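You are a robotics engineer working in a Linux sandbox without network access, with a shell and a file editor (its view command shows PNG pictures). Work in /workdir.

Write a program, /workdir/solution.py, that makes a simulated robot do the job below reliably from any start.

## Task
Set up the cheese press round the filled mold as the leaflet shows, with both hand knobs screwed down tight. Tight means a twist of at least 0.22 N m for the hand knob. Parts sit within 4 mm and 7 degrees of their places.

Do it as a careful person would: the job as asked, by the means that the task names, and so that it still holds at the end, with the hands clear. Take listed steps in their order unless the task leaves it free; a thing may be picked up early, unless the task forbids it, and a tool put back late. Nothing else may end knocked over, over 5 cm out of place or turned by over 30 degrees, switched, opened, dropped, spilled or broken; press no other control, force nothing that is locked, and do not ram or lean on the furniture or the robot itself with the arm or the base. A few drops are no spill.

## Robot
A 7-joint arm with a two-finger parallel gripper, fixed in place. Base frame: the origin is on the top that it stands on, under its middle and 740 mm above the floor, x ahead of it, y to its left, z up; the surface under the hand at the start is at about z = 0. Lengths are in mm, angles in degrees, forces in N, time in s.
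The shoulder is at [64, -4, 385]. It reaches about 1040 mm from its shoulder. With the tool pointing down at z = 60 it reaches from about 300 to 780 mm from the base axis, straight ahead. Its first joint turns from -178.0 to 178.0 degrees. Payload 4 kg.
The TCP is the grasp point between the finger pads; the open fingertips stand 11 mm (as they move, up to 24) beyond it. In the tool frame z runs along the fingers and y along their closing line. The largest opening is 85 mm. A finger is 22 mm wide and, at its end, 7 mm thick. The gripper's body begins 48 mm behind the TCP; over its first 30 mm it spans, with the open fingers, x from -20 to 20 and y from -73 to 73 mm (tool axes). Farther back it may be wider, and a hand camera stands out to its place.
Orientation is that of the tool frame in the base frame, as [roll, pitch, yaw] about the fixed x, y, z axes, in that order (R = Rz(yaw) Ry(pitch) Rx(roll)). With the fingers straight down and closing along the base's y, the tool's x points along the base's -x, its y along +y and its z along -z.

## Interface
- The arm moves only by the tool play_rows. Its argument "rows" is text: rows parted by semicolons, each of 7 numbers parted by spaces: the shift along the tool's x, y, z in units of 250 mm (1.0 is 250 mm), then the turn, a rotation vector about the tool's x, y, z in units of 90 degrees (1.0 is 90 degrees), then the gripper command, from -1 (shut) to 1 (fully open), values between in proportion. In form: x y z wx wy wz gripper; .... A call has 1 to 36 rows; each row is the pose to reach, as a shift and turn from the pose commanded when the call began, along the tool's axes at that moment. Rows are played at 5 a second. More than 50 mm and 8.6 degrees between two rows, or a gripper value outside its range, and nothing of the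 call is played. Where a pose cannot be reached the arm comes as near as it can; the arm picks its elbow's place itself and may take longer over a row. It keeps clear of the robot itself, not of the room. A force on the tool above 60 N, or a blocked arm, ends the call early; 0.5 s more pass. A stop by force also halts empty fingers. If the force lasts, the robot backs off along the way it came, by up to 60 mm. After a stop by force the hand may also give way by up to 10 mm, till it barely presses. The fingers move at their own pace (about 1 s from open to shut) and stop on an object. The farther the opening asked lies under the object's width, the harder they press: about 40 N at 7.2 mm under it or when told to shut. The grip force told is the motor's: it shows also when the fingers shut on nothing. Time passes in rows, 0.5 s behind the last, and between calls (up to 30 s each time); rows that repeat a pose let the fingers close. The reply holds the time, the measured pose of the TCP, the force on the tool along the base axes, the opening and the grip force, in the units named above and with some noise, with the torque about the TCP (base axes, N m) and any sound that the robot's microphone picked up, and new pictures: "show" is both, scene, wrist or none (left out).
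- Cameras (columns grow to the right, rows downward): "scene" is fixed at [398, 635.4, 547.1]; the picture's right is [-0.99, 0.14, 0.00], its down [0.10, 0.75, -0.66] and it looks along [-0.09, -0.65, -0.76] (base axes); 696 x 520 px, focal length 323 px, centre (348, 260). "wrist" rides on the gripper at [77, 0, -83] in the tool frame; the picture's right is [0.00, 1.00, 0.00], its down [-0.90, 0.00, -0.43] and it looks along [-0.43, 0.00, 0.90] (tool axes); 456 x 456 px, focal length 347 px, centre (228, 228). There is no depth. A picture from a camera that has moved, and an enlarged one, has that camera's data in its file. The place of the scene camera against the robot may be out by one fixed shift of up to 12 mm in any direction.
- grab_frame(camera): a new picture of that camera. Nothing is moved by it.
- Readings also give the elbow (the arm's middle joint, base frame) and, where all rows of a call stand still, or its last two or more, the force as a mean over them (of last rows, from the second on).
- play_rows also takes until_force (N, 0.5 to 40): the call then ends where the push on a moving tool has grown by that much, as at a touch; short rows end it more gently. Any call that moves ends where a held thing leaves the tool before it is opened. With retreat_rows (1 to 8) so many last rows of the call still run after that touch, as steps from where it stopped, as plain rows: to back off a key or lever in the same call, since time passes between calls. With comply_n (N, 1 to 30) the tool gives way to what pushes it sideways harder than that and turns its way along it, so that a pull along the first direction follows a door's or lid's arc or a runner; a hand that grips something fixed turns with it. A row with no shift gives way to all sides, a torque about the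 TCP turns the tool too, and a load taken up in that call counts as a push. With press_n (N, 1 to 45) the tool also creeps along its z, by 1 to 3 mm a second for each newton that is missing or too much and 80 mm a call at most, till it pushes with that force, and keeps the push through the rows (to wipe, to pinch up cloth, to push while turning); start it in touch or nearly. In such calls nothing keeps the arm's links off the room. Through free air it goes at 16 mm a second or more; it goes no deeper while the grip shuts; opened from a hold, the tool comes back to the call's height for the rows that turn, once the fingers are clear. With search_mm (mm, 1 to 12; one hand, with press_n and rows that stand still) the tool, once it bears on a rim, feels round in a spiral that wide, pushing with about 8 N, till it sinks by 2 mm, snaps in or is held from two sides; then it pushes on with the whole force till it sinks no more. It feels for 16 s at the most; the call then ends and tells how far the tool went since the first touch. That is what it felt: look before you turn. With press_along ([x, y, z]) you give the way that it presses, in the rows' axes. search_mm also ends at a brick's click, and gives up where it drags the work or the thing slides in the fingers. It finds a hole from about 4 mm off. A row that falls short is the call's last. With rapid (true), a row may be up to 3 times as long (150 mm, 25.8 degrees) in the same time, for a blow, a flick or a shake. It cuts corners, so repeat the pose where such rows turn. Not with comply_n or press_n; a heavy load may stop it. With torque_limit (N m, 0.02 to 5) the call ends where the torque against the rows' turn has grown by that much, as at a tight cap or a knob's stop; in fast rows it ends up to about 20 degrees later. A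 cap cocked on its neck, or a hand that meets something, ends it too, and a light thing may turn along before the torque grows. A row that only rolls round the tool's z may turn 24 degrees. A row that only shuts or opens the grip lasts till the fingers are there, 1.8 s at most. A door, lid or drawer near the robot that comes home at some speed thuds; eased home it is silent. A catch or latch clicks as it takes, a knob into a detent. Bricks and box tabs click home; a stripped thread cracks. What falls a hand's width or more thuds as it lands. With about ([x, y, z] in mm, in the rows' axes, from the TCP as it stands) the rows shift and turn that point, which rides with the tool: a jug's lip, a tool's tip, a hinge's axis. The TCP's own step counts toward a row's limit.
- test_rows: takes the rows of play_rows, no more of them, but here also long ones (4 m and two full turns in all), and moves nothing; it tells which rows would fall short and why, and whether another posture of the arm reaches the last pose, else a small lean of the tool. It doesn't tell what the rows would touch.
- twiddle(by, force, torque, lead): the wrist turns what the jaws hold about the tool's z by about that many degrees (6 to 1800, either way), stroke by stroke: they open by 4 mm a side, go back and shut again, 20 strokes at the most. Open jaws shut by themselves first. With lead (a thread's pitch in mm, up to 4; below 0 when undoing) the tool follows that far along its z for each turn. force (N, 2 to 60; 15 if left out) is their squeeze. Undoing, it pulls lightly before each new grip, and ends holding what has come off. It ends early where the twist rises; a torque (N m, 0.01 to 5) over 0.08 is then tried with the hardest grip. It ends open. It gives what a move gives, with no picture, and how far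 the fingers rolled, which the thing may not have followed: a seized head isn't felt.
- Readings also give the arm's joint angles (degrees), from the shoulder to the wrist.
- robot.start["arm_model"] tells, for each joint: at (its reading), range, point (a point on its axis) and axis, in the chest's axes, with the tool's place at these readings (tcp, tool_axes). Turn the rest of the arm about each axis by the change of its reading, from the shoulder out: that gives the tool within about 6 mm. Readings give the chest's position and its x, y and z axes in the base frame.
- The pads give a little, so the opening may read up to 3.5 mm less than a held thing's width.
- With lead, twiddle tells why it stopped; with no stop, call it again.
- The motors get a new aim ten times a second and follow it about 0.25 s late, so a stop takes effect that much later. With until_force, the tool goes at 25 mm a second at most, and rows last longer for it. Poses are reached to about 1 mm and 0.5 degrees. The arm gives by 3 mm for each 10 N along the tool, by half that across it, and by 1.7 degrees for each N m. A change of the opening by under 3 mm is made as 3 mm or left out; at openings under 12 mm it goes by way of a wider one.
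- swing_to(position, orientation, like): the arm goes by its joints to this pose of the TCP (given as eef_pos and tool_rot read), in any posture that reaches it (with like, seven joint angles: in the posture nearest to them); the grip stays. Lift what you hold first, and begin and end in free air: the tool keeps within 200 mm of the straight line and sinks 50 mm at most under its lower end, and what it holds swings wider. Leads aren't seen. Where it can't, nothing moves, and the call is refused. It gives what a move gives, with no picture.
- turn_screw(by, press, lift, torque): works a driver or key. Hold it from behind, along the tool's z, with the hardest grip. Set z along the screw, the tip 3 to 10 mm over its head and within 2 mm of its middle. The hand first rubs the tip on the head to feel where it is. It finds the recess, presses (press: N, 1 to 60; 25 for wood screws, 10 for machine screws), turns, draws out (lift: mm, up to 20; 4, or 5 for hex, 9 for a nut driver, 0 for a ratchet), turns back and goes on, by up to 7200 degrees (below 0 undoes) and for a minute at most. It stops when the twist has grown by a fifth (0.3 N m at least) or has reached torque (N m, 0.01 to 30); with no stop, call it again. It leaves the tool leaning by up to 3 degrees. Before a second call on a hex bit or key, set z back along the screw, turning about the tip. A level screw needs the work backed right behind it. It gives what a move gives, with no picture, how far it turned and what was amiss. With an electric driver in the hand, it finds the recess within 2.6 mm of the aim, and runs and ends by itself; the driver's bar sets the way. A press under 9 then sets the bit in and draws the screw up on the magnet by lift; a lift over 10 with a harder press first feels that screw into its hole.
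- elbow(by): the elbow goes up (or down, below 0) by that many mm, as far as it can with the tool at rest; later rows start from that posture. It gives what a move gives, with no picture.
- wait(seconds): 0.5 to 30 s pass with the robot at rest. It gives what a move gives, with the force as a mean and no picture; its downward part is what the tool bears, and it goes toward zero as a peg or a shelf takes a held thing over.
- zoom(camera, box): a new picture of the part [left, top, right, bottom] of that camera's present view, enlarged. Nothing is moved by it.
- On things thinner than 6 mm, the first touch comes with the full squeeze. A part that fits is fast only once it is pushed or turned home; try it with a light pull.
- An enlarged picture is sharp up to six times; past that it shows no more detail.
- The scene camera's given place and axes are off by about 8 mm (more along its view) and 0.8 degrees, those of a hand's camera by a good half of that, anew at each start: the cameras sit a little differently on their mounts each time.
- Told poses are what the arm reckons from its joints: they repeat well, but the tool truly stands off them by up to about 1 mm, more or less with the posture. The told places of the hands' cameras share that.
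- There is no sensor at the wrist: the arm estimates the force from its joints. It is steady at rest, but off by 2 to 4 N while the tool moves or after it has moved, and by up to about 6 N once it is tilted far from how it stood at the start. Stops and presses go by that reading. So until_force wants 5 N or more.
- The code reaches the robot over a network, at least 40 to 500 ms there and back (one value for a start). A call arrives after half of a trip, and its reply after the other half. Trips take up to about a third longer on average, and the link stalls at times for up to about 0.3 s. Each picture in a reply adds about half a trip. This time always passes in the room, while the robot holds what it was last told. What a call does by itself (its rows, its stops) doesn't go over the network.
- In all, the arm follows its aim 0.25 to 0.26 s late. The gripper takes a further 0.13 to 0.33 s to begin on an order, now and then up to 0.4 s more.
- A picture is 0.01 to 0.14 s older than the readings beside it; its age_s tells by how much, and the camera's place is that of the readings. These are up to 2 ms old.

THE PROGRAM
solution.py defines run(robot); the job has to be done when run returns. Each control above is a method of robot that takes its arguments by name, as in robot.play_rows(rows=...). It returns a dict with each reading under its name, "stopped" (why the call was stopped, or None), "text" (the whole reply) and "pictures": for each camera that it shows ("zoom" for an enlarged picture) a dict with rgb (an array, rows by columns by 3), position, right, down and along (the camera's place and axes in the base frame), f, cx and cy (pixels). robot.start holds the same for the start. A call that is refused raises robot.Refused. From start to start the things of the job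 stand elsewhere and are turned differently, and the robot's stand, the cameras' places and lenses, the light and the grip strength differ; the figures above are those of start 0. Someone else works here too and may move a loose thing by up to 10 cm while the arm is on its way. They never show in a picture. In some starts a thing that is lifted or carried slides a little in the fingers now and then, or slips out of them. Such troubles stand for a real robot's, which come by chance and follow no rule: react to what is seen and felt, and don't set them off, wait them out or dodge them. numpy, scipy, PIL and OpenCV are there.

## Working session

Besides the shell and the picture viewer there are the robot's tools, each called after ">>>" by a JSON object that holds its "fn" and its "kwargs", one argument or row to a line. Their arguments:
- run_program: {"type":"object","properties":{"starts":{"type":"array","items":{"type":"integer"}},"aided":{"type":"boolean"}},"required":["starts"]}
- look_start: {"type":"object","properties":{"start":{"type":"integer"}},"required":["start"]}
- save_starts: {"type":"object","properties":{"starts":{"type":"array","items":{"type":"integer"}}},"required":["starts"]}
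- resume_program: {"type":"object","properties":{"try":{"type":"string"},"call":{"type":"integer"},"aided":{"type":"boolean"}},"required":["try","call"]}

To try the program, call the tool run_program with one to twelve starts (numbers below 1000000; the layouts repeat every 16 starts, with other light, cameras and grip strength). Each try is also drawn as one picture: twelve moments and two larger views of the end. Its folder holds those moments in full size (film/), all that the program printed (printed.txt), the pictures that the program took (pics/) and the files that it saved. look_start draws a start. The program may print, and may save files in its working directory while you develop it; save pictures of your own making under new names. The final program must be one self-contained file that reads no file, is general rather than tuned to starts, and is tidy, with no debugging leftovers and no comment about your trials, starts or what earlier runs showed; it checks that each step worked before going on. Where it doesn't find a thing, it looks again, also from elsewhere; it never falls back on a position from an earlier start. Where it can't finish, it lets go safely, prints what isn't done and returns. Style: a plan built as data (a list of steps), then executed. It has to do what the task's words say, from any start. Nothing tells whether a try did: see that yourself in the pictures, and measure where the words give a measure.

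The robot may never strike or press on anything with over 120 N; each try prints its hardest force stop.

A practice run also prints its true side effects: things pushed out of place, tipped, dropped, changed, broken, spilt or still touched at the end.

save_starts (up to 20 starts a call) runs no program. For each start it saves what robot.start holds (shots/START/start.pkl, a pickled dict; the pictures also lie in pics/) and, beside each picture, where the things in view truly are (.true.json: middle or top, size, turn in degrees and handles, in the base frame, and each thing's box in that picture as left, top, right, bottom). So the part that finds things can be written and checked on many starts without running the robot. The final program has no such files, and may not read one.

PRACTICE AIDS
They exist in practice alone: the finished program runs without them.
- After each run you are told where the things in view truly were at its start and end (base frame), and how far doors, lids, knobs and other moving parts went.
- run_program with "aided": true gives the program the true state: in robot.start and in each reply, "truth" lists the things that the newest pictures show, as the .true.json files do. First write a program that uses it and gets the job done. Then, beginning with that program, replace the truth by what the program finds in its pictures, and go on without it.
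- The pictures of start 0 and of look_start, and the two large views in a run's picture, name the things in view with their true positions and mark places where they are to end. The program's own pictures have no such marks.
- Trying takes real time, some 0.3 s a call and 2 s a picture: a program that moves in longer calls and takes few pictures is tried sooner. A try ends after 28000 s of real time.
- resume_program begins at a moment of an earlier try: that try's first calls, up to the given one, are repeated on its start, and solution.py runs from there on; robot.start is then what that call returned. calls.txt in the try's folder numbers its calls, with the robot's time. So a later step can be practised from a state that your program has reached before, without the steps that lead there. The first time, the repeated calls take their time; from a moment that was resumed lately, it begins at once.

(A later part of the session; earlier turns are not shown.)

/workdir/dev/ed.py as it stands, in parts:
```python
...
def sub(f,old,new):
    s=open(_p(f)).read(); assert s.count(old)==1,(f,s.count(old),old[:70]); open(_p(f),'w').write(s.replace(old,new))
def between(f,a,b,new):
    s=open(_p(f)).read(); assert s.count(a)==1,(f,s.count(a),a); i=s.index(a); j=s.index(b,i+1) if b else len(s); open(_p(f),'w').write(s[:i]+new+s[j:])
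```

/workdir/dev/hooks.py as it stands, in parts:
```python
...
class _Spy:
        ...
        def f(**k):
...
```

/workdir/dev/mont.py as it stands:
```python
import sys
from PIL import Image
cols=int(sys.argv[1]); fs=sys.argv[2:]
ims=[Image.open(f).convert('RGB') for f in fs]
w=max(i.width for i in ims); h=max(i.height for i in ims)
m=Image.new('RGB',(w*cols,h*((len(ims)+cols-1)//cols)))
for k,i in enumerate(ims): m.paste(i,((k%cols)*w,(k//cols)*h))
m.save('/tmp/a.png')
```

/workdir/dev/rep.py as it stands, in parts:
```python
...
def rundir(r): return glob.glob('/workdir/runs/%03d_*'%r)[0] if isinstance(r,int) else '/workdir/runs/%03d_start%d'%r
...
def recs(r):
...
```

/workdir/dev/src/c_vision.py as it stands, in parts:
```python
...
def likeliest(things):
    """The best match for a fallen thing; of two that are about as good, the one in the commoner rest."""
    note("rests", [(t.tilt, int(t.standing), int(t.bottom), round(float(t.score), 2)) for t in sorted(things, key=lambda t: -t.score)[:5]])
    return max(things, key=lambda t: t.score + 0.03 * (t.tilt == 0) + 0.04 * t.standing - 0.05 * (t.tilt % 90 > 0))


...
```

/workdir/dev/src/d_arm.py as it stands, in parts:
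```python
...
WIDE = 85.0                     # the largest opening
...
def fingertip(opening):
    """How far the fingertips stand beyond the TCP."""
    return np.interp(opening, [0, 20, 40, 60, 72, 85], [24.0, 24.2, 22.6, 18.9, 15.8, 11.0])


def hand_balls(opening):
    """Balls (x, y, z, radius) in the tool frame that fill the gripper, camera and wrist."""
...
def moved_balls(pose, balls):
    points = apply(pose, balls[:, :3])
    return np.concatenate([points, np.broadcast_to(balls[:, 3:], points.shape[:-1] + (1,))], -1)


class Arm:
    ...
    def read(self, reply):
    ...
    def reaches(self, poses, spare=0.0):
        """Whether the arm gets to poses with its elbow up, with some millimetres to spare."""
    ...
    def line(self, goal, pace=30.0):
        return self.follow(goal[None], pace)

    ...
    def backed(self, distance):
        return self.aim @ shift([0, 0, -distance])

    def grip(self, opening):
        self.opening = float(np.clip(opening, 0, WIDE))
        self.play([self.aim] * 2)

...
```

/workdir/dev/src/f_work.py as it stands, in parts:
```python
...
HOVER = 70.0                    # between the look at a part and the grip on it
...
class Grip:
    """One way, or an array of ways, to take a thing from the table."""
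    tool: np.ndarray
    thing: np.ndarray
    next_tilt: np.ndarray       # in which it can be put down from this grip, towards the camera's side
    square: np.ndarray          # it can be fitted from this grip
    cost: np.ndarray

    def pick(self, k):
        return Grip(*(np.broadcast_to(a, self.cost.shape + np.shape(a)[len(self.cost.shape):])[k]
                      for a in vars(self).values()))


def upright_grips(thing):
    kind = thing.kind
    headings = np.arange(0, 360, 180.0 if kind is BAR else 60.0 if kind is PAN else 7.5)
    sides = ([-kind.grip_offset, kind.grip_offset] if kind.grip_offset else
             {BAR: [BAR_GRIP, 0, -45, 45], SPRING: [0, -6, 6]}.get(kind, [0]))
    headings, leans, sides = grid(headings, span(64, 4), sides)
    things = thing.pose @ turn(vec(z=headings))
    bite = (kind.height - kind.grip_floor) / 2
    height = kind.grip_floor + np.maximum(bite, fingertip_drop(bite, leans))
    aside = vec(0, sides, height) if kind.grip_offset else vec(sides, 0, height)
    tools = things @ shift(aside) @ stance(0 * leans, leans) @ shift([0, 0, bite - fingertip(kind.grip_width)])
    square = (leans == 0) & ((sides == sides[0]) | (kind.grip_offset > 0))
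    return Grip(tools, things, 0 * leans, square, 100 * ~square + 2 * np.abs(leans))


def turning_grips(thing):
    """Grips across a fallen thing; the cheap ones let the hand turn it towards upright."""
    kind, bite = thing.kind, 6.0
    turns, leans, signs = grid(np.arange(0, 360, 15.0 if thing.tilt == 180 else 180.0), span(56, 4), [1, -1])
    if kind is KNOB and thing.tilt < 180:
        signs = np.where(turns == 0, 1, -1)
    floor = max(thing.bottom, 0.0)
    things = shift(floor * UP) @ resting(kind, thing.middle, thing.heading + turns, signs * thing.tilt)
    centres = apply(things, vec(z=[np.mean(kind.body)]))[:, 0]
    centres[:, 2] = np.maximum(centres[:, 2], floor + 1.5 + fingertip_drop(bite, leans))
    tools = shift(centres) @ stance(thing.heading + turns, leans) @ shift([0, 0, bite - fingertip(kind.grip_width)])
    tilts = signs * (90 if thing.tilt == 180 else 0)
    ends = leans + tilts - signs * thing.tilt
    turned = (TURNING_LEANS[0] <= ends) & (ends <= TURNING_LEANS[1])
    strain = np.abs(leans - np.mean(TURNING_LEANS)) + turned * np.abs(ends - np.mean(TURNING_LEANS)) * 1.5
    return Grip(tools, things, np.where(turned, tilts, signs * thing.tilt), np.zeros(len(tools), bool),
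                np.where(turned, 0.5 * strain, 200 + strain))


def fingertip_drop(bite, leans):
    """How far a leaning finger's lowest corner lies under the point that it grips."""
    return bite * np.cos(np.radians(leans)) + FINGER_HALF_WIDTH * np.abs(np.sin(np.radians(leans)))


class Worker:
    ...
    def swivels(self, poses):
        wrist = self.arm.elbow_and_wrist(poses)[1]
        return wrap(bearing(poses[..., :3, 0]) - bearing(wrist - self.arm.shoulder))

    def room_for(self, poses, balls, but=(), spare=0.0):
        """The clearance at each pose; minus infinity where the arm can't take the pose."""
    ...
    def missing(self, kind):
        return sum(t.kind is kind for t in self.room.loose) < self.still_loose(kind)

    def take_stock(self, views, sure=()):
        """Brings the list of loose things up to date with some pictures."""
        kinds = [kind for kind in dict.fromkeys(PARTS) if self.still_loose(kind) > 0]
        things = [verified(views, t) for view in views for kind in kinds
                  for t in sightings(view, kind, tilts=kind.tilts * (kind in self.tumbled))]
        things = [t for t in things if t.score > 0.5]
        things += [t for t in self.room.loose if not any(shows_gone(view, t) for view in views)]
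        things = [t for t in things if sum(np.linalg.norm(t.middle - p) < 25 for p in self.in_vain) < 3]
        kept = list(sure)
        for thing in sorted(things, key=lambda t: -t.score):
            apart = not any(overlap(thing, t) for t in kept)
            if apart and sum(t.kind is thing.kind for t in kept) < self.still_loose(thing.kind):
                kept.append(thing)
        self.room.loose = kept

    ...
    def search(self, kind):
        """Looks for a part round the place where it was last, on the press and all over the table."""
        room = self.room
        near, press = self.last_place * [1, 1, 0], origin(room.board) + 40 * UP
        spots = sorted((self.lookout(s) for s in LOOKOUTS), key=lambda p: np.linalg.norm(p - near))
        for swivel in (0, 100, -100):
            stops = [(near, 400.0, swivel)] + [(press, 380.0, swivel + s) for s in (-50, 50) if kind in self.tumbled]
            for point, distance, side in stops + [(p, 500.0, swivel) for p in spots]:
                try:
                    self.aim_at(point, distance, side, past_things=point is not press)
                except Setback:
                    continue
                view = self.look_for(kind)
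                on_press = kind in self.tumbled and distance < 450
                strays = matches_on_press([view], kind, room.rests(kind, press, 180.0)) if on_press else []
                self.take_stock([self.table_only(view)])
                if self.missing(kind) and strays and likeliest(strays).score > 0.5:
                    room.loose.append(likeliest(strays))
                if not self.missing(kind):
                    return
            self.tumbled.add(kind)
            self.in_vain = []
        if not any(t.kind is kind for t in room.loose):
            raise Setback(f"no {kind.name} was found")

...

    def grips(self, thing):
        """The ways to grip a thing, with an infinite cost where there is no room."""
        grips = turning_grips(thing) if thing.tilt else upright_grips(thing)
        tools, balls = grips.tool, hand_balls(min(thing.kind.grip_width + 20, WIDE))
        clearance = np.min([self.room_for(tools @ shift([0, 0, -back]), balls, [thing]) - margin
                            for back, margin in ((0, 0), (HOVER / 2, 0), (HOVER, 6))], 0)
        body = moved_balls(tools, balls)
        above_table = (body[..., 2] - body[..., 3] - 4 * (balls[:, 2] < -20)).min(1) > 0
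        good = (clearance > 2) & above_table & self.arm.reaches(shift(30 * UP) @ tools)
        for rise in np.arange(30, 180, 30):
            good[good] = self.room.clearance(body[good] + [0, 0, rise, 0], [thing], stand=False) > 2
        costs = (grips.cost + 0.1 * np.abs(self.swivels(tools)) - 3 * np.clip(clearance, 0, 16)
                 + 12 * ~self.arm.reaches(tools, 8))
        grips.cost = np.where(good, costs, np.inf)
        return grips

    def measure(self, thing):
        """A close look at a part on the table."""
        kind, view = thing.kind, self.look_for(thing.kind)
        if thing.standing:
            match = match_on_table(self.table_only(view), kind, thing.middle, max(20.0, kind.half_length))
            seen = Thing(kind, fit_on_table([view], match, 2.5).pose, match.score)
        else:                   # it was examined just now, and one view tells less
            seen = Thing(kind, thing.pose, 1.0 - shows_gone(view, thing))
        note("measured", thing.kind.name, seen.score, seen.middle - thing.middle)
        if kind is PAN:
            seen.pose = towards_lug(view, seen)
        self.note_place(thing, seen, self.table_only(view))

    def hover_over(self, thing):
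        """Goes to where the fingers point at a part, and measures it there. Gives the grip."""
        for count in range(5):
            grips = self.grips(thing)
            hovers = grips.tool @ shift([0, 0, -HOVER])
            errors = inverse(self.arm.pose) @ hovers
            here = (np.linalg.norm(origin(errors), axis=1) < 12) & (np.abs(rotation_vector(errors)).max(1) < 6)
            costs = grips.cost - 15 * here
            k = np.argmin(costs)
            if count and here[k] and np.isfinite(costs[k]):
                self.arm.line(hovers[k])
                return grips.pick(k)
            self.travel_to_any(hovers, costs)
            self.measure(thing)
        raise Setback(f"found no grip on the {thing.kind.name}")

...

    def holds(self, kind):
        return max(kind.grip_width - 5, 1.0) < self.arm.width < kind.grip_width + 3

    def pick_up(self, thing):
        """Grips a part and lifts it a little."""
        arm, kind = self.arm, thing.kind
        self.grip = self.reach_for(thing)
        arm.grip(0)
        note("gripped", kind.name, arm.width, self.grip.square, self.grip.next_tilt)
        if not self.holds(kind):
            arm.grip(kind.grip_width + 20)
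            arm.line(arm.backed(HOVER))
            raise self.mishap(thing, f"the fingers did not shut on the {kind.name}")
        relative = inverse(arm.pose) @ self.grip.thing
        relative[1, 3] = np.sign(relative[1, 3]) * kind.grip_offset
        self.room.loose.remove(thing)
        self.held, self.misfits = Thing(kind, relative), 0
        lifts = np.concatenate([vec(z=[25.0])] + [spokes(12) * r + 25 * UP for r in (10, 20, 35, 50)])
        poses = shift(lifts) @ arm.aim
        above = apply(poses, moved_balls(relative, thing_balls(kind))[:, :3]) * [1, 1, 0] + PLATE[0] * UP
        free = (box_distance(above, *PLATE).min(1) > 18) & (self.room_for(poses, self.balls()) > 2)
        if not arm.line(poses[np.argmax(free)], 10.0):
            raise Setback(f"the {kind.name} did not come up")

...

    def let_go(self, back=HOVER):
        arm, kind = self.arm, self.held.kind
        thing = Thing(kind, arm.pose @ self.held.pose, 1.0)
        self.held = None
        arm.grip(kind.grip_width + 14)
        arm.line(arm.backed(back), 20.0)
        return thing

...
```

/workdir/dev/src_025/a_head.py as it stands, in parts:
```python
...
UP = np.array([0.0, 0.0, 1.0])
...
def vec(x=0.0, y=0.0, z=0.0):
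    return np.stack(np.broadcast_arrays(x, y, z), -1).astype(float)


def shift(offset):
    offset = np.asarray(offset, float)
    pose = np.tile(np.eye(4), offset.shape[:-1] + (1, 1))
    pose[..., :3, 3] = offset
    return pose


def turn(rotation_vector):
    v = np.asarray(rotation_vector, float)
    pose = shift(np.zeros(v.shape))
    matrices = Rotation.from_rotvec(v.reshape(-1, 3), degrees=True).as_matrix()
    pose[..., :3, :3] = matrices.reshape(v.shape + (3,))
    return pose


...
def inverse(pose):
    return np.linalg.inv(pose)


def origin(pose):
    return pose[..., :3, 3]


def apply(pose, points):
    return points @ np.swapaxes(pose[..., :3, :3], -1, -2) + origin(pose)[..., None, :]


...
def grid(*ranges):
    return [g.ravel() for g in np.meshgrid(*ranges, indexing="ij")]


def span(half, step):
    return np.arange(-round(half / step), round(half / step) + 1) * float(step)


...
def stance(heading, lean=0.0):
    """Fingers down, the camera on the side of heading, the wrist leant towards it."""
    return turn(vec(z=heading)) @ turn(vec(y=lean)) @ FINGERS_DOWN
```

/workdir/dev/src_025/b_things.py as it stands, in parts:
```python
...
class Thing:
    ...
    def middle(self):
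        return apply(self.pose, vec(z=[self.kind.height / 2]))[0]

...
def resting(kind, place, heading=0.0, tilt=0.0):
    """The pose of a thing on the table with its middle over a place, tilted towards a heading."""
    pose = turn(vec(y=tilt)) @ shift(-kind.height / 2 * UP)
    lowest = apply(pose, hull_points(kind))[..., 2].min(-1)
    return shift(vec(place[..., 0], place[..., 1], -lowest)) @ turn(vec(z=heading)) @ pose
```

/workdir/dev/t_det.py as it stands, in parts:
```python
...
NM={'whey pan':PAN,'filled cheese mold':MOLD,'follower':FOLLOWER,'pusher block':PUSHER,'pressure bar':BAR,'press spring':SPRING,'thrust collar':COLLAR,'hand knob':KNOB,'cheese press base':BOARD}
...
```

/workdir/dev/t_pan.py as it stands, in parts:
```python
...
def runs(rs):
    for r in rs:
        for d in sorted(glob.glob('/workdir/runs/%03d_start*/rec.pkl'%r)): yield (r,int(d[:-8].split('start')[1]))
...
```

```bash
cd /workdir/runs; for s in 142 115 119 120 112 125; do d=027_start$s; echo "== $s"; grep -c LOST $d/notes.log; n=$(grep -n STEP $d/notes.log | tail -1 | cut -d: -f1); tail -n +$n $d/notes.log | grep -v -E 'calib|   test' | cut -c1-170 | head -16; done; grep -c LOST 027_start122/notes.log 027_start123/notes.log
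```

```text
== 142
3
[306 c186 p44] STEP spring on the second rod
[319 c192 p46] rests [(0, 1, 0, 0.93), (0, 1, 0, 0.93), (90, 0, 0, 0.72), (90, 0, 0, 0.4)]
[325 c195 p47] measured spring 0.99 [ 0.08 -0.48  0.18]
[330 c198 p48] before closing True 0.94 1.0 [ 0.31  0.71 -0.08]
[333 c200 p48] gripped spring 17.7 False -0.0
[338 c204 p49] in hand spring 0.76 [-0.34  0.    1.33] [-0. -0. -0.]
[357 c214 p51] rests [(0, 1, 0, 1.0), (0, 1, 0, 1.0), (90, 0, 0, 0.39), (90, 0, 0, 0.38)]
[362 c217 p52] measured spring 1.0 [ 0.45 -0.02 -0.03]
[368 c220 p53] before closing True 0.73 0.93 [ 0.82  0.18 -0.09]
[371 c222 p53] gripped spring 17.7 True 0.0
[376 c225 p53]    ! ['heard: thud']
[380 c227 p53] SETBACK the way was cut short
[382 c228 p53] LOST spring [570.76 276.27 184.42]
[394 c238 p56] rests [(90, 0, 0, 0.96), (90, 0, 0, 0.96), (0, 1, 0, 0.36), (0, 1, 0, 0.3), (90, 0, 27, 0.2)]
[394 c238 p56] SETBACK found no way there
[405 c245 p58] rests [(90, 0, 0, 0.98), (90, 0, 0, 0.97), (0, 1, 0, 0.36), (0, 1, 0, 0.31), (90, 0, 26, 0.19)]
== 115
3
[200 c121 p30] STEP follower on the curd
[206 c124 p31] measured follower 0.91 [ 3.27 11.5   0.72]
[211 c127 p32] before closing True 0.92 1.0 [ 0.26 -0.17  0.52]
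[213 c128 p32] gripped follower 22.1 True 0.0
[223 c133 p32] SETBACK the way was cut short
[225 c134 p32] LOST follower [ 326.82 -101.96  238.73]
[239 c144 p35] rests [(0, 0, 4, 0.34), (0, 0, 0, 0.32), (0, 1, 0, 0.31), (0, 0, -1, 0.31), (0, 0, -1, 0.31)]
[239 c144 p35] SETBACK the follower is not where it was
[243 c146 p35] elbow raised [-117.23 -100.75   37.46] [-45.25 -43.72   5.74] [-19.6, 22.7, 31.5, 134.7, -32.6, 31.6, -41.7]
[262 c154 p37] rests [(0, 0, 2, 0.35), (0, 0, 2, 0.35), (0, 0, -1, 0.29), (0, 0, -1, 0.29), (0, 0, 3, 0.24)]
[262 c154 p37] SETBACK the follower is not where it was
[269 c158 p38] rests [(0, 0, 2, 0.52), (0, 0, -1, 0.28), (0, 0, -1, 0.26), (0, 0, -2, 0.21), (0, 0, 30, 0.15)]
[269 c158 p38] rests [(0, 0, 2, 0.52), (0, 0, -1, 0.28), (0, 0, -1, 0.26), (0, 0, -2, 0.21), (0, 0, 30, 0.15)]
[277 c164 p40] rests [(0, 0, -1, 0.3), (0, 0, 5, 0.25), (0, 1, 0, 0.22), (0, 1, 0, 0.22), (0, 0, -3, 0.19)]
[277 c164 p40] SETBACK the follower is not where it was
[298 c173 p42] rests [(0, 0, 5, 0.29), (0, 0, 0, 0.24), (0, 1, 0, 0.22), (0, 1, 0, 0.21), (0, 0, 0, 0.19)]
== 119
3
[187 c121 p29] STEP pressure bar over both rods
[192 c124 p30] measured pressure bar 0.81 [ 0.51 -1.33  0.7 ]
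[197 c127 p31] before closing True 1.0 1.0 [-0.11 -0.04  0.11]
[199 c128 p31] gripped pressure bar 36.0 True 0.0
[204 c131 p31]    ! ['heard: thud']
[208 c133 p31] SETBACK the way was cut short
[209 c134 p31] LOST pressure bar [592.37  21.49 241.79]
[213 c138 p32] rests [(0, 0, -2, 0.43), (0, 0, 26, 0.38), (0, 0, 28, 0.37), (0, 0, 29, 0.28), (0, 0, 24, 0.26)]
[218 c141 p33] rests [(0, 0, -4, 0.63), (0, 0, -4, 0.59), (0, 0, 7, 0.31), (0, 0, -2, 0.24), (0, 0, 0, 0.15)]
[218 c141 p33] rests [(0, 0, -4, 0.63), (0, 0, -4, 0.59), (0, 0, 7, 0.31), (0, 0, -2, 0.24), (0, 0, 0, 0.15)]
[232 c147 p35] rests [(0, 1, 0, 0.86), (0, 1, 0, 0.86), (0, 0, -5, 0.5), (0, 0, -5, 0.37), (0, 0, -4, 0.29)]
[238 c150 p36] measured pressure bar 0.77 [ 0.96 -0.1   0.31]
[242 c153 p37] before closing True 0.9 0.96 [ 0.09 -0.18  0.25]
[244 c154 p37] gripped pressure bar 36.0 True 0.0
[255 c159 p37] SETBACK the way was cut short
[256 c160 p37] LOST pressure bar [427.94  71.92 241.09]
== 120
8
[821 c456 p100] STEP hand knob screwed onto the second rod
[830 c462 p102] rests [(0, 1, 0, 0.51), (39, 0, 0, 0.5), (0, 1, 0, 0.5), (90, 0, 0, 0.46), (90, 0, 0, 0.43)]
[830 c462 p102] SETBACK found no way there
[834 c464 p102] elbow raised [-107.22   14.91   19.34] [-52.4    8.74   4.53] [67.7, 32.9, -16.0, 126.0, 10.9, 37.6, -17.2]
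[838 c470 p104] rests [(90, 0, 0, 0.58), (90, 0, 0, 0.55), (0, 1, 0, 0.48), (0, 1, 0, 0.48), (39, 0, 0, 0.42)]
[838 c470 p104] SETBACK found no way there
[846 c477 p106] rests [(90, 0, 0, 0.47), (39, 0, 0, 0.43), (0, 1, 0, 0.43), (0, 1, 0, 0.43), (180, 0, 0, 0.42)]
[846 c477 p106] SETBACK found no way there
[855 c484 p108] rests [(39, 0, 0, 0.53), (0, 1, 0, 0.49), (0, 1, 0, 0.49), (39, 0, 0, 0.49), (90, 0, 0, 0.45)]
[855 c484 p108] SETBACK found no way there
[861 c488 p109] rests [(90, 0, 29, 0.42), (0, 0, 31, 0.4), (90, 0, 30, 0.34), (39, 0, 35, 0.33), (90, 0, 30, 0.24)]
[866 c491 p110] rests [(90, 0, 114, 0.37), (90, 0, 113, 0.31), (90, 0, 161, 0.29), (39, 0, 160, 0.29), (90, 0, 161, 0.29)]
[871 c494 p111] rests [(39, 0, 118, 0.34), (90, 0, 113, 0.34), (90, 0, 114, 0.34), (39, 0, 121, 0.34), (90, 0, 112, 0.32)]
[881 c500 p113] SETBACK found no way there
[883 c501 p113] SETBACK found no way there
[885 c502 p113] SETBACK found no way there
== 112
1
[103 c64 p18] STEP follower on the curd
[106 c67 p19] measured follower 0.99 [-2.41 -0.67  0.28]
[111 c70 p20] before closing True 0.89 1.0 [-0.16 -0.12  0.05]
[113 c71 p20] gripped follower 22.0 True 0.0
[123 c76 p20] SETBACK the way was cut short
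[124 c77 p20] LOST follower [389.6  334.22 144.32]
[129 c81 p21] rests [(0, 0, 0, 0.06), (0, 0, -1, 0.04), (0, 0, 0, 0.03), (0, 0, 82, 0.0), (0, 0, 15, 0.0)]
[133 c84 p22] rests [(0, 0, -1, 0.05), (0, 0, -2, 0.04), (0, 0, -1, 0.04), (0, 0, 0, 0.04), (0, 0, 0, 0.03)]
[138 c87 p23] rests [(0, 0, 83, 0.0), (0, 0, 14, 0.0), (0, 0, 14, 0.0), (0, 0, 15, 0.0), (0, 0, 15, 0.0)]
[190 c114 p32] rests [(0, 0, -2, 0.1), (0, 0, -1, 0.05), (0, 0, -1, 0.05), (0, 0, 0, 0.04), (0, 0, -1, 0.02)]
[194 c117 p33] rests [(0, 0, 84, 0.0), (0, 0, 15, 0.0), (0, 0, 15, 0.0), (0, 0, 15, 0.0), (0, 0, 15, 0.0)]
[198 c120 p34] rests [(0, 0, 86, 0.0), (0, 0, 14, 0.0), (0, 0, 14, 0.0), (0, 0, 15, 0.0), (0, 0, 15, 0.0)]
[255 c148 p43] rests [(0, 0, 0, 0.04), (0, 0, 0, 0.04), (0, 0, 0, 0.04), (0, 0, -2, 0.03), (0, 0, -1, 0.03)]
[258 c151 p44] rests [(0, 0, -1, 0.05), (0, 0, 0, 0.04), (0, 0, -1, 0.03), (0, 0, -1, 0.03), (0, 0, 0, 0.03)]
[264 c154 p45] rests [(0, 0, -2, 0.06), (0, 0, 0, 0.05), (0, 0, -2, 0.04), (0, 0, -1, 0.04), (0, 0, 0, 0.03)]
[310 c178 p53] SETBACK no follower was found
== 125
1
[79 c43 p13] STEP filled mold in the pan
[83 c46 p14] measured filled mold 0.91 [-1.24 -1.31 -0.5 ]
[89 c49 p15] before closing True 0.98 0.74 [-0.1  -0.34  0.12]
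[91 c50 p15] gripped filled mold 4.4 True 0.0
[98 c53 p15]    ! ['heard: thud']
[102 c55 p15] SETBACK the way was cut short
[104 c56 p15] LOST filled mold [617.66 173.84 115.67]
[109 c60 p16] rests [(0, 0, 34, 0.33), (0, 0, 34, 0.29), (0, 0, 34, 0.27), (0, 0, 33, 0.27), (0, 0, 34, 0.25)]
[113 c63 p17] rests [(0, 0, 35, 0.75), (0, 0, 36, 0.73), (0, 0, 31, 0.7), (0, 0, 34, 0.69), (0, 0, 38, 0.56)]
[113 c63 p17] rests [(0, 0, 35, 0.75), (0, 0, 36, 0.73), (0, 0, 31, 0.7), (0, 0, 34, 0.69), (0, 0, 38, 0.56)]
[126 c69 p19] rests [(0, 1, 0, 0.26), (0, 1, 0, 0.24), (0, 0, 32, 0.22), (0, 0, 36, 0.22), (0, 0, 35, 0.2)]
[126 c69 p19] SETBACK the filled mold is not where it was
[133 c73 p20] rests [(0, 0, 36, 0.34), (0, 0, 34, 0.31), (0, 0, 33, 0.3), (0, 0, 35, 0.27), (0, 0, 35, 0.27)]
[137 c76 p21] rests [(0, 0, 35, 0.73), (0, 0, 31, 0.72), (0, 0, 31, 0.68), (0, 0, 30, 0.64), (0, 0, 32, 0.52)]
[137 c76 p21] rests [(0, 0, 35, 0.73), (0, 0, 31, 0.72), (0, 0, 31, 0.68), (0, 0, 30, 0.64), (0, 0, 32, 0.52)]
[151 c82 p23] rests [(0, 0, 47, 0.29), (0, 1, 0, 0.27), (0, 1, 0, 0.27), (0, 0, 34, 0.19), (0, 0, 32, 0.19)]
027_start122/notes.log:7
027_start123/notes.log:9
```

```bash
cd /workdir/runs; python3 ../dev/mont.py 4 027_start142/v05[56].jpg 027_start115/v03[45].jpg 027_start119/v0{39,40}.jpg 027_start120/v10[12].jpg 027_start112/v02[12].jpg 027_start125/v017.jpg 027_start125/v016.jpg;  n=$(grep -n STEP 027_start119/notes.log | tail -1 | cut -d: -f1); tail -n +$((n+16)) 027_start119/notes.log | grep -v -E 'calib|   test' | cut -c1-150 | sed -n 2,12p; grep LOST 027_start120/notes.log | tail -2
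```

```text
[238 c150 p36] measured pressure bar 0.77 [ 0.96 -0.1   0.31]
[242 c153 p37] before closing True 0.9 0.96 [ 0.09 -0.18  0.25]
[244 c154 p37] gripped pressure bar 36.0 True 0.0
[255 c159 p37] SETBACK the way was cut short
[256 c160 p37] LOST pressure bar [427.94  71.92 241.09]
[261 c164 p38] rests [(0, 0, -3, 0.35), (0, 0, -3, 0.28), (0, 0, 9, 0.25), (0, 0, 8, 0.25), (0, 0, 0, 0.17)]
[266 c167 p39] rests [(0, 0, -3, 0.37), (0, 0, 9, 0.3), (0, 0, 59, 0.25), (0, 0, -2, 0.24), (0, 0, -1, 0.2)]
[271 c170 p40] rests [(0, 0, -2, 0.35), (0, 0, 3, 0.34), (0, 0, 2, 0.26), (0, 0, -3, 0.25), (0, 0, 0, 0.2)]
[288 c179 p43] rests [(0, 0, -7, 0.36), (0, 0, 5, 0.27), (0, 0, 7, 0.27), (0, 1, 0, 0.26), (0, 1, 0, 0.25)]
[288 c179 p43] SETBACK the pressure bar is not where it was
[294 c182 p43] unwinding [134.3, -14.3, 156.7, 111.0, 15.5, 16.3, -93.3] 380.8
[683 c390 p86] LOST hand knob [ 62.   309.32  49.42]
[724 c413 p91] LOST hand knob [260.15 197.31 165.84]
```

View /tmp/a.png

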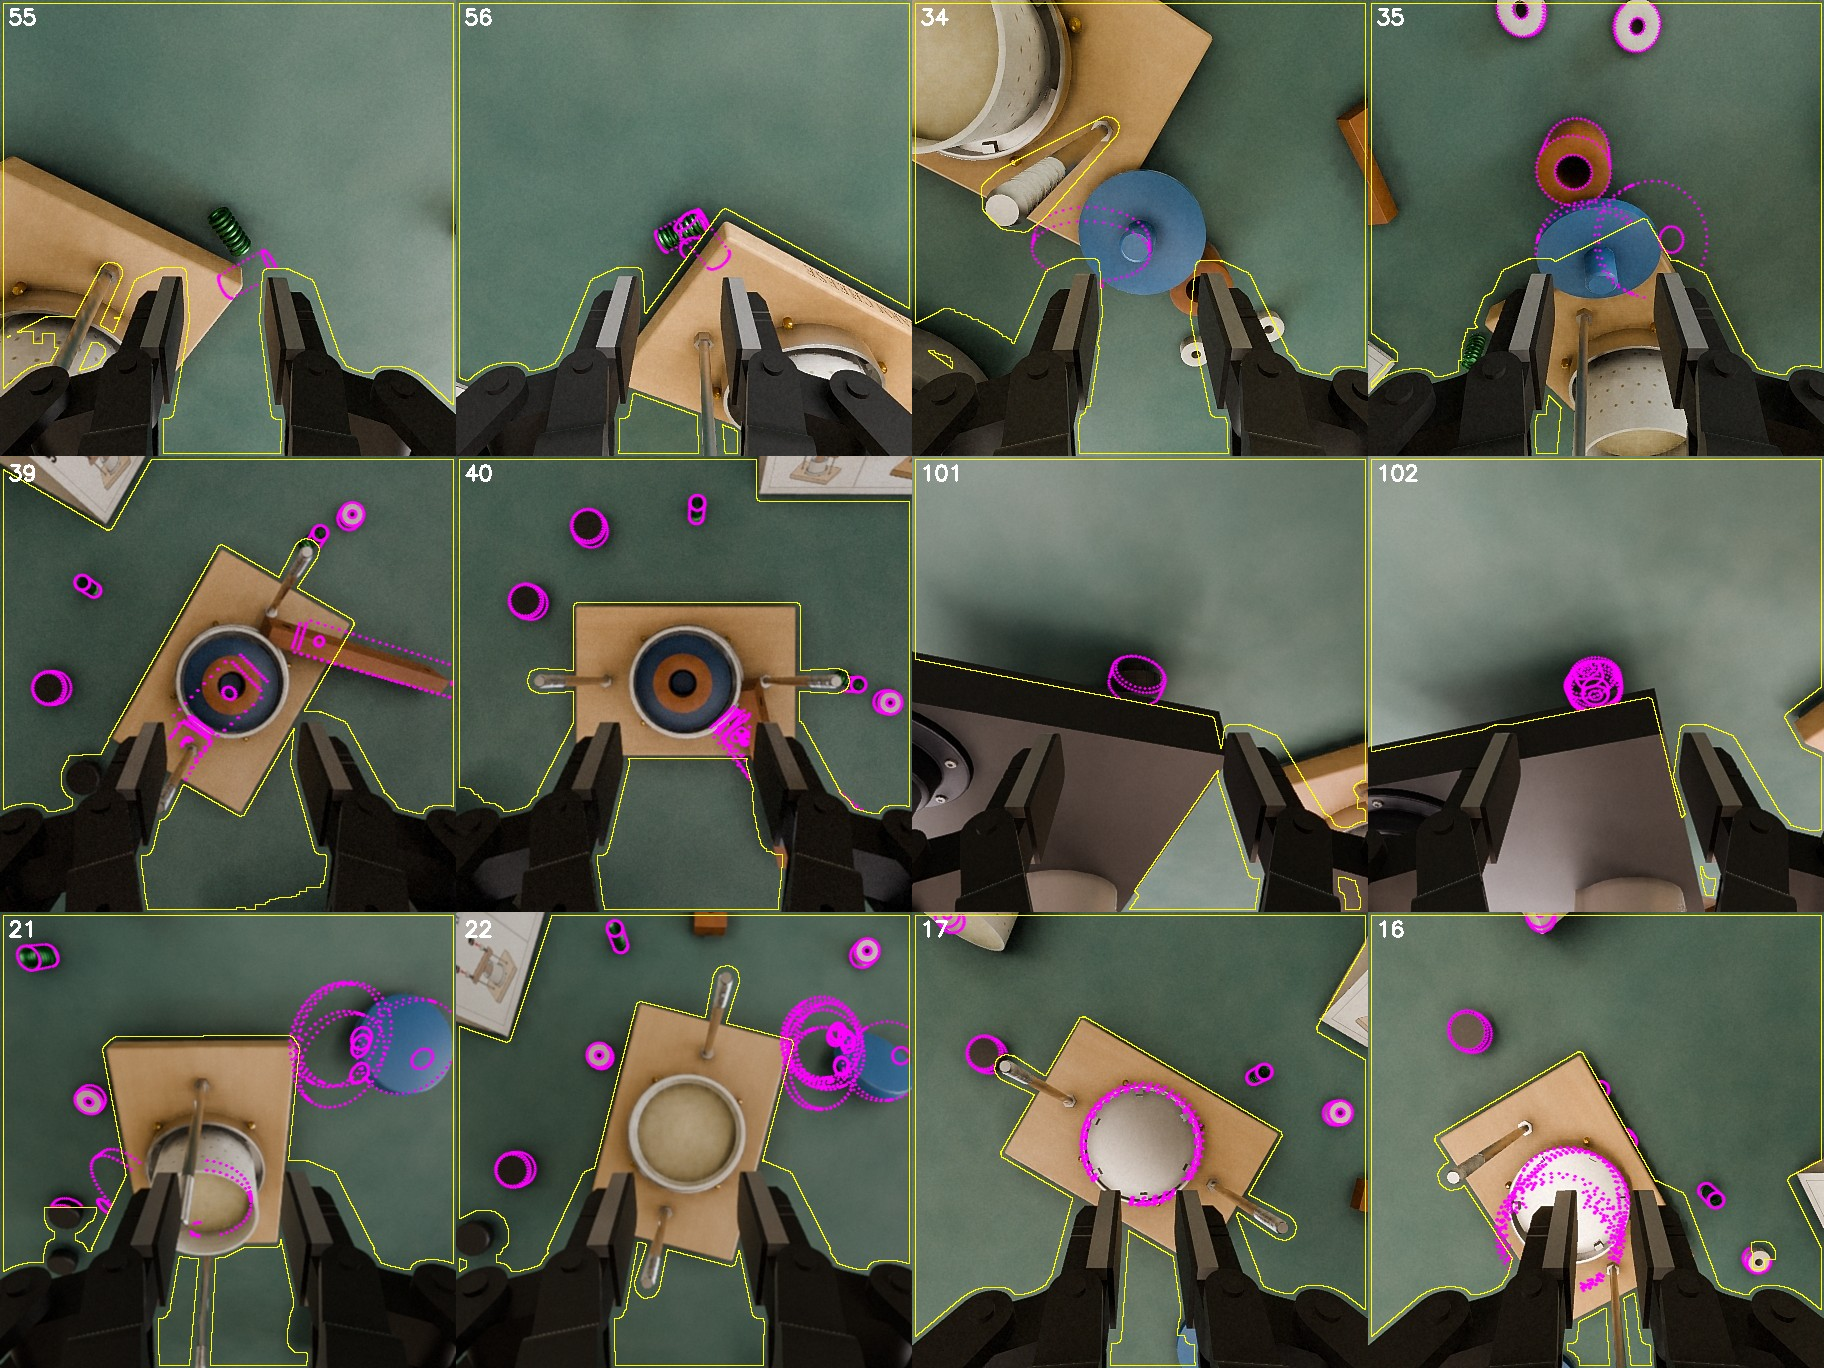

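```bash
cd /workdir/dev; cat > t_nat.py <<'E'
exec(open('/workdir/dev/t_pan.py').read().split("if __name__=='__main__':\n    both")[0])
import re
INV={v.name:k for k,v in NM.items()}
for r in runs([int(a) for a in sys.argv[1:]]):
    L=open(rundir(r)+'/notes.log').read().split('\n'); R=recs(r)
    for l in L:
        m=re.match(r'\[(\d+) c\d+ p(\d+)\] LOST (.*) \[(.*)\]',l)
        if not m: continue
        n=int(m.group(2)); name=INV[m.group(3)]; at=np.array(m.group(4).split(),float); x=R[n]
        T0=[t for t in x['truth'] or [] if t['name']==name]; pick=origin(x['tool'])
        fit_=[origin(p) for k,p in x['fitted']]+[origin(p) for k,p in x['loose'] if k==m.group(3) and np.linalg.norm((origin(p)-pick)[:2])>70]
        rest=None
        for k in range(n+1,n+14):
            T=[t for t in (R.get(k,{}).get('truth') or []) if t['name']==name and t['centre'][2]<150 and all(np.linalg.norm((np.array(t['centre'])-f)[:2])>8 or f[2]>20 for f in fit_)]
            if T: rest=T[0]; break
        B=inverse(x['board']); f=lambda p: apply(B,np.array([p]))[0].round().astype(int).tolist()
        print(r,m.group(3)[-8:],'pick',f(pick)[:2],'lost',f(at),'gone %d'%np.linalg.norm((at-pick)[:2]),'rest',rest and (f(rest['centre']),rest['tilt']))
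E
python3 t_nat.py 13 14 15 21 22 23
```

```text
(13, 11) and knob pick [-272, 187] lost [-64, 207, 48] gone 207 rest ([-80, 139, 11], 180)
(14, 36) and knob pick [-102, -20] lost [-65, 43, 169] gone 72 rest None
(14, 46) er block pick [309, -71] lost [269, -51, 59] gone 44 rest ([315, -61, 23], 0)
(14, 8) t collar pick [236, -228] lost [158, -112, 82] gone 139 rest None
(15, 48) sure bar pick [295, 48] lost [340, 59, 24] gone 46 rest ([339, 59, 8], 0)
(15, 48) sure bar pick [294, 48] lost [-326, 106, 60] gone 622 rest ([-311, 110, 8], 0)
(15, 61) spring pick [264, -284] lost [160, -279, 40] gone 104 rest ([129, -291, 9], 90)
(15, 61) spring pick [79, -279] lost [66, -186, 49] gone 93 rest ([73, -242, 17], 0)
(21, 80) led mold pick [-390, 32] lost [-363, 52, 73] gone 33 rest ([-440, 36, 38], 0)
(21, 80) follower pick [93, -212] lost [79, -152, 72] gone 61 rest ([89, -203, 18], 0)
(21, 82) t collar pick [340, 4] lost [172, 11, 168] gone 167 rest ([249, 47, 6], 0)
(21, 85) follower pick [254, -194] lost [249, -177, 73] gone 18 rest ([256, -194, 19], 0)
(21, 85) er block pick [225, -30] lost [214, -27, 109] gone 10 rest ([244, -56, 25], 90)
(21, 85) t collar pick [309, 34] lost [200, 66, 48] gone 113 rest ([258, 55, 6], 0)
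(21, 86) and knob pick [-134, 133] lost [-125, 112, 133] gone 22 rest ([-57, 183, 11], 180)
(21, 86) and knob pick [-68, 178] lost [-60, 183, 48] gone 9 rest ([-58, 184, 11], 180)
(21, 89) er block pick [25, -193] lost [172, -179, 60] gone 147 rest ([94, -126, 25], 90)
(21, 90) follower pick [251, -164] lost [252, -164, 24] gone 0 rest ([252, -164, 18], 0)
(22, 100) led mold pick [8, 162] lost [-20, 161, 73] gone 28 rest ([-33, 197, 38], 0)
(22, 98) and knob pick [-197, 156] lost [-197, 156, 25] gone 0 rest ([-192, 154, 12], 0)
(23, 108) er block pick [211, -89] lost [211, -89, 29] gone 0 rest ([207, -83, 22], 0)
```

```bash
cd /workdir/dev; grep -n "grip_width" src/*.py | cut -c1-190
```

```text
src/b_things.py:13:    grip_width: float = 0.0
src/b_things.py:24:           grip_width=3.8, grip_floor=5.5, grip_offset=60.5, hollow=2.0)
src/b_things.py:26:            grip_width=4.5, grip_floor=57.0, grip_offset=48.2, hollow=50.0)
src/b_things.py:28:                grip_width=22.0, grip_floor=14.5)
src/b_things.py:30:              grip_width=48.0, grip_floor=20.0, tilts=(90,))
src/b_things.py:33:           grip_width=36.0, grip_floor=2.5)
src/b_things.py:34:SPRING = Kind("spring", "green", 34.0, 8.5, (0.0, 34.0), grip_width=17.0, grip_floor=12.0, tilts=(90,))
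src/b_things.py:36:              grip_width=28.0, grip_floor=2.0, tilts=(90,))
src/b_things.py:38:            grip_width=39.5, grip_floor=6.0, tilts=(39, 90, 180))
src/c_vision.py:253:    pivot = view.tool @ shift([0, 0, fingertip(kind.grip_width) - 8])
src/e_room.py:23:                          post_distance(local, 0, 0, kind.grip_width / 2, 0, kind.height))
src/f_work.py:72:    tools = things @ shift(aside) @ stance(0 * leans, leans) @ shift([0, 0, bite - fingertip(kind.grip_width)])
src/f_work.py:87:    tools = shift(centres) @ stance(thing.heading + turns, leans) @ shift([0, 0, bite - fingertip(kind.grip_width)])
src/f_work.py:381:        tools, balls = grips.tool, hand_balls(min(thing.kind.grip_width + 20, WIDE))
src/f_work.py:426:        arm.opening = min(kind.grip_width + 20, WIDE)
src/f_work.py:445:        return max(kind.grip_width - 5, 1.0) < self.arm.width < kind.grip_width + 3
src/f_work.py:454:            arm.grip(kind.grip_width + 20)
src/f_work.py:513:        arm.grip(kind.grip_width + 14)
src/f_work.py:560:        balls = hand_balls(kind.grip_width + 14)
src/f_work.py:648:        return knob.pose[2, 3] + KNOB.grip_floor + fingertip(KNOB.grip_width)
src/f_work.py:670:        self.arm.grip(KNOB.grip_width + 20)
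src/f_work.py:698:        arm.grip(KNOB.grip_width + 20)
src/f_work.py:705:        arm.opening = KNOB.grip_width + 20
src/f_work.py:758:            arm.grip(self.held.kind.grip_width + 14)
```

```bash
cd /workdir/dev; python3 - <<'E'
from ed import *
sub('f','''    square: np.ndarray          # it can be fitted from this grip
''','''    square: np.ndarray          # it can be fitted from this grip
    width: float                # of the thing between the fingers
''')
sub('f','return Grip(tools, things, 0 * leans, square, 100 * ~square + 2 * np.abs(leans))','return Grip(tools, things, 0 * leans, square, kind.grip_width, 100 * ~square + 2 * np.abs(leans))')
sub('f','''np.zeros(len(tools), bool),
                np.where(turned, 0.5 * strain, 200 + strain))
''','''False, kind.grip_width,
                np.where(turned, 0.5 * strain, 200 + strain))


def end_grips(thing):
    """Grips on the ends of a lying thing, for fetching it from beside something."""
    kind, bite = thing.kind, 6.0
    turns, leans, sides = grid([90, -90], span(56, 4), [0, -6, 6])
    floor = max(thing.bottom, 0.0)
    heights = np.maximum(kind.radius, 1.5 + fingertip_drop(bite, leans)) + floor
    tools = (shift(vec(*thing.middle[:2], heights)) @ turn(vec(z=thing.heading + turns)) @ shift(vec(sides))
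             @ stance(0 * leans, leans) @ shift([0, 0, bite - fingertip(kind.height)]))
    things = np.broadcast_to(shift(floor * UP) @ resting(kind, thing.middle, thing.heading, 90), tools.shape)
    return Grip(tools, things, 90, False, kind.height, 200 + np.abs(leans) + np.abs(sides))
''')
between('f','    def grips(self, thing):','    def measure(self, thing):','''    def grips(self, thing):
        """The ways to grip a thing, with an infinite cost where there is no room."""
        grips = self.priced(turning_grips(thing) if thing.tilt else upright_grips(thing), thing)
        if thing.tilt == 90 and not np.isfinite(grips.cost).any():
            return self.priced(end_grips(thing), thing)
        return grips

    def priced(self, grips, thing):
        """Adds to the grips' costs what the reach and the room round them make of them."""
        tools, balls = grips.tool, hand_balls(grips.width + 20)
        clearance = np.min([self.room_for(tools @ shift([0, 0, -back]), balls, [thing]) - margin
                            for back, margin in ((0, 0), (HOVER / 2, 0), (HOVER, 6))], 0)
        body = moved_balls(tools, balls)
        above_table = (body[..., 2] - body[..., 3] - 4 * (balls[:, 2] < -20)).min(1) > 0
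        good = (clearance > 2) & above_table & self.arm.reaches(shift(30 * UP) @ tools)
        for rise in np.arange(30, 180, 30):
            good[good] = self.room.clearance(body[good] + [0, 0, rise, 0], [thing], stand=False) > 2
        costs = (grips.cost + 0.1 * np.abs(self.swivels(tools)) - 3 * np.clip(clearance, 0, 16)
                 + 12 * ~self.arm.reaches(tools, 8))
        grips.cost = np.where(good, costs, np.inf)
        return grips

''')
sub('f','''            grips = self.grips(thing)
            hovers =''','''            grips = self.grips(thing)
            self.arm.opening = grips.width + 20
            hovers =''')
sub('f','''        arm.opening = min(kind.grip_width + 20, WIDE)
''','')
sub('f','''    def holds(self, kind):
        return max(kind.grip_width - 5, 1.0) < self.arm.width < kind.grip_width + 3
''','''    def holds(self):
        return max(self.grip.width - 5, 1.0) < self.arm.width < self.grip.width + 3
''')
sub('f','''            arm.grip(kind.grip_width + 20)
            arm.line(arm.backed(HOVER))
''','''            arm.grip(self.grip.width + 20)
            arm.line(arm.backed(HOVER))
''')
sub('f','''        relative[1, 3] = np.sign(relative[1, 3]) * kind.grip_offset
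''','''        aside = Thing(kind, relative).middle[1]
        relative[1, 3] += np.sign(aside) * kind.grip_offset - aside
''')
sub('f','        arm.grip(kind.grip_width + 14)\n        arm.line(arm.backed(back), 20.0)','        arm.grip(self.grip.width + 14)\n        arm.line(arm.backed(HOVER), 20.0)')
sub('f','def let_go(self, back=HOVER):','def let_go(self):')
sub('f','arm.grip(self.held.kind.grip_width + 14)','arm.grip(self.grip.width + 14)')
sub('f','''                if self.missing(kind) and strays and likeliest(strays).score > 0.5:
                    room.loose.append(likeliest(strays))
''','''                if self.missing(kind) and strays and likeliest(strays).score > 0.5:
                    room.loose.append(likeliest(strays))
                    self.take_stock([])
''')
sub('f','for p in self.in_vain) < 3]','for p in self.in_vain) < 2]')
import re
p='/workdir/dev/src/f_work.py'; s=open(p).read(); s,n=re.subn(r'self\.holds\([a-zA-Z.]+\)','self.holds()',s); print(n); open(p,'w').write(s)
E
grep -n "holds\|let_go" src/f_work.py | cut -c1-150; sh build.sh x_slip.py
```

```text
7
141:        """A picture without the hand and what it holds."""
464:    def holds(self):
473:        if not self.holds():
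515:        if seen.score < 0.2 or not self.holds():
530:    def let_go(self):
569:        thing = self.let_go()
614:            if caught < down or not self.holds():
621:        return self.foot() < down and self.holds()
652:        if not seated and self.holds() and self.lift_off(step):
655:        seen, in_place = self.inspect(step, self.let_go())
711:        if not self.holds():
765:                self.let_go()
775:        if self.held and not self.holds():
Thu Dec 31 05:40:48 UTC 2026
```

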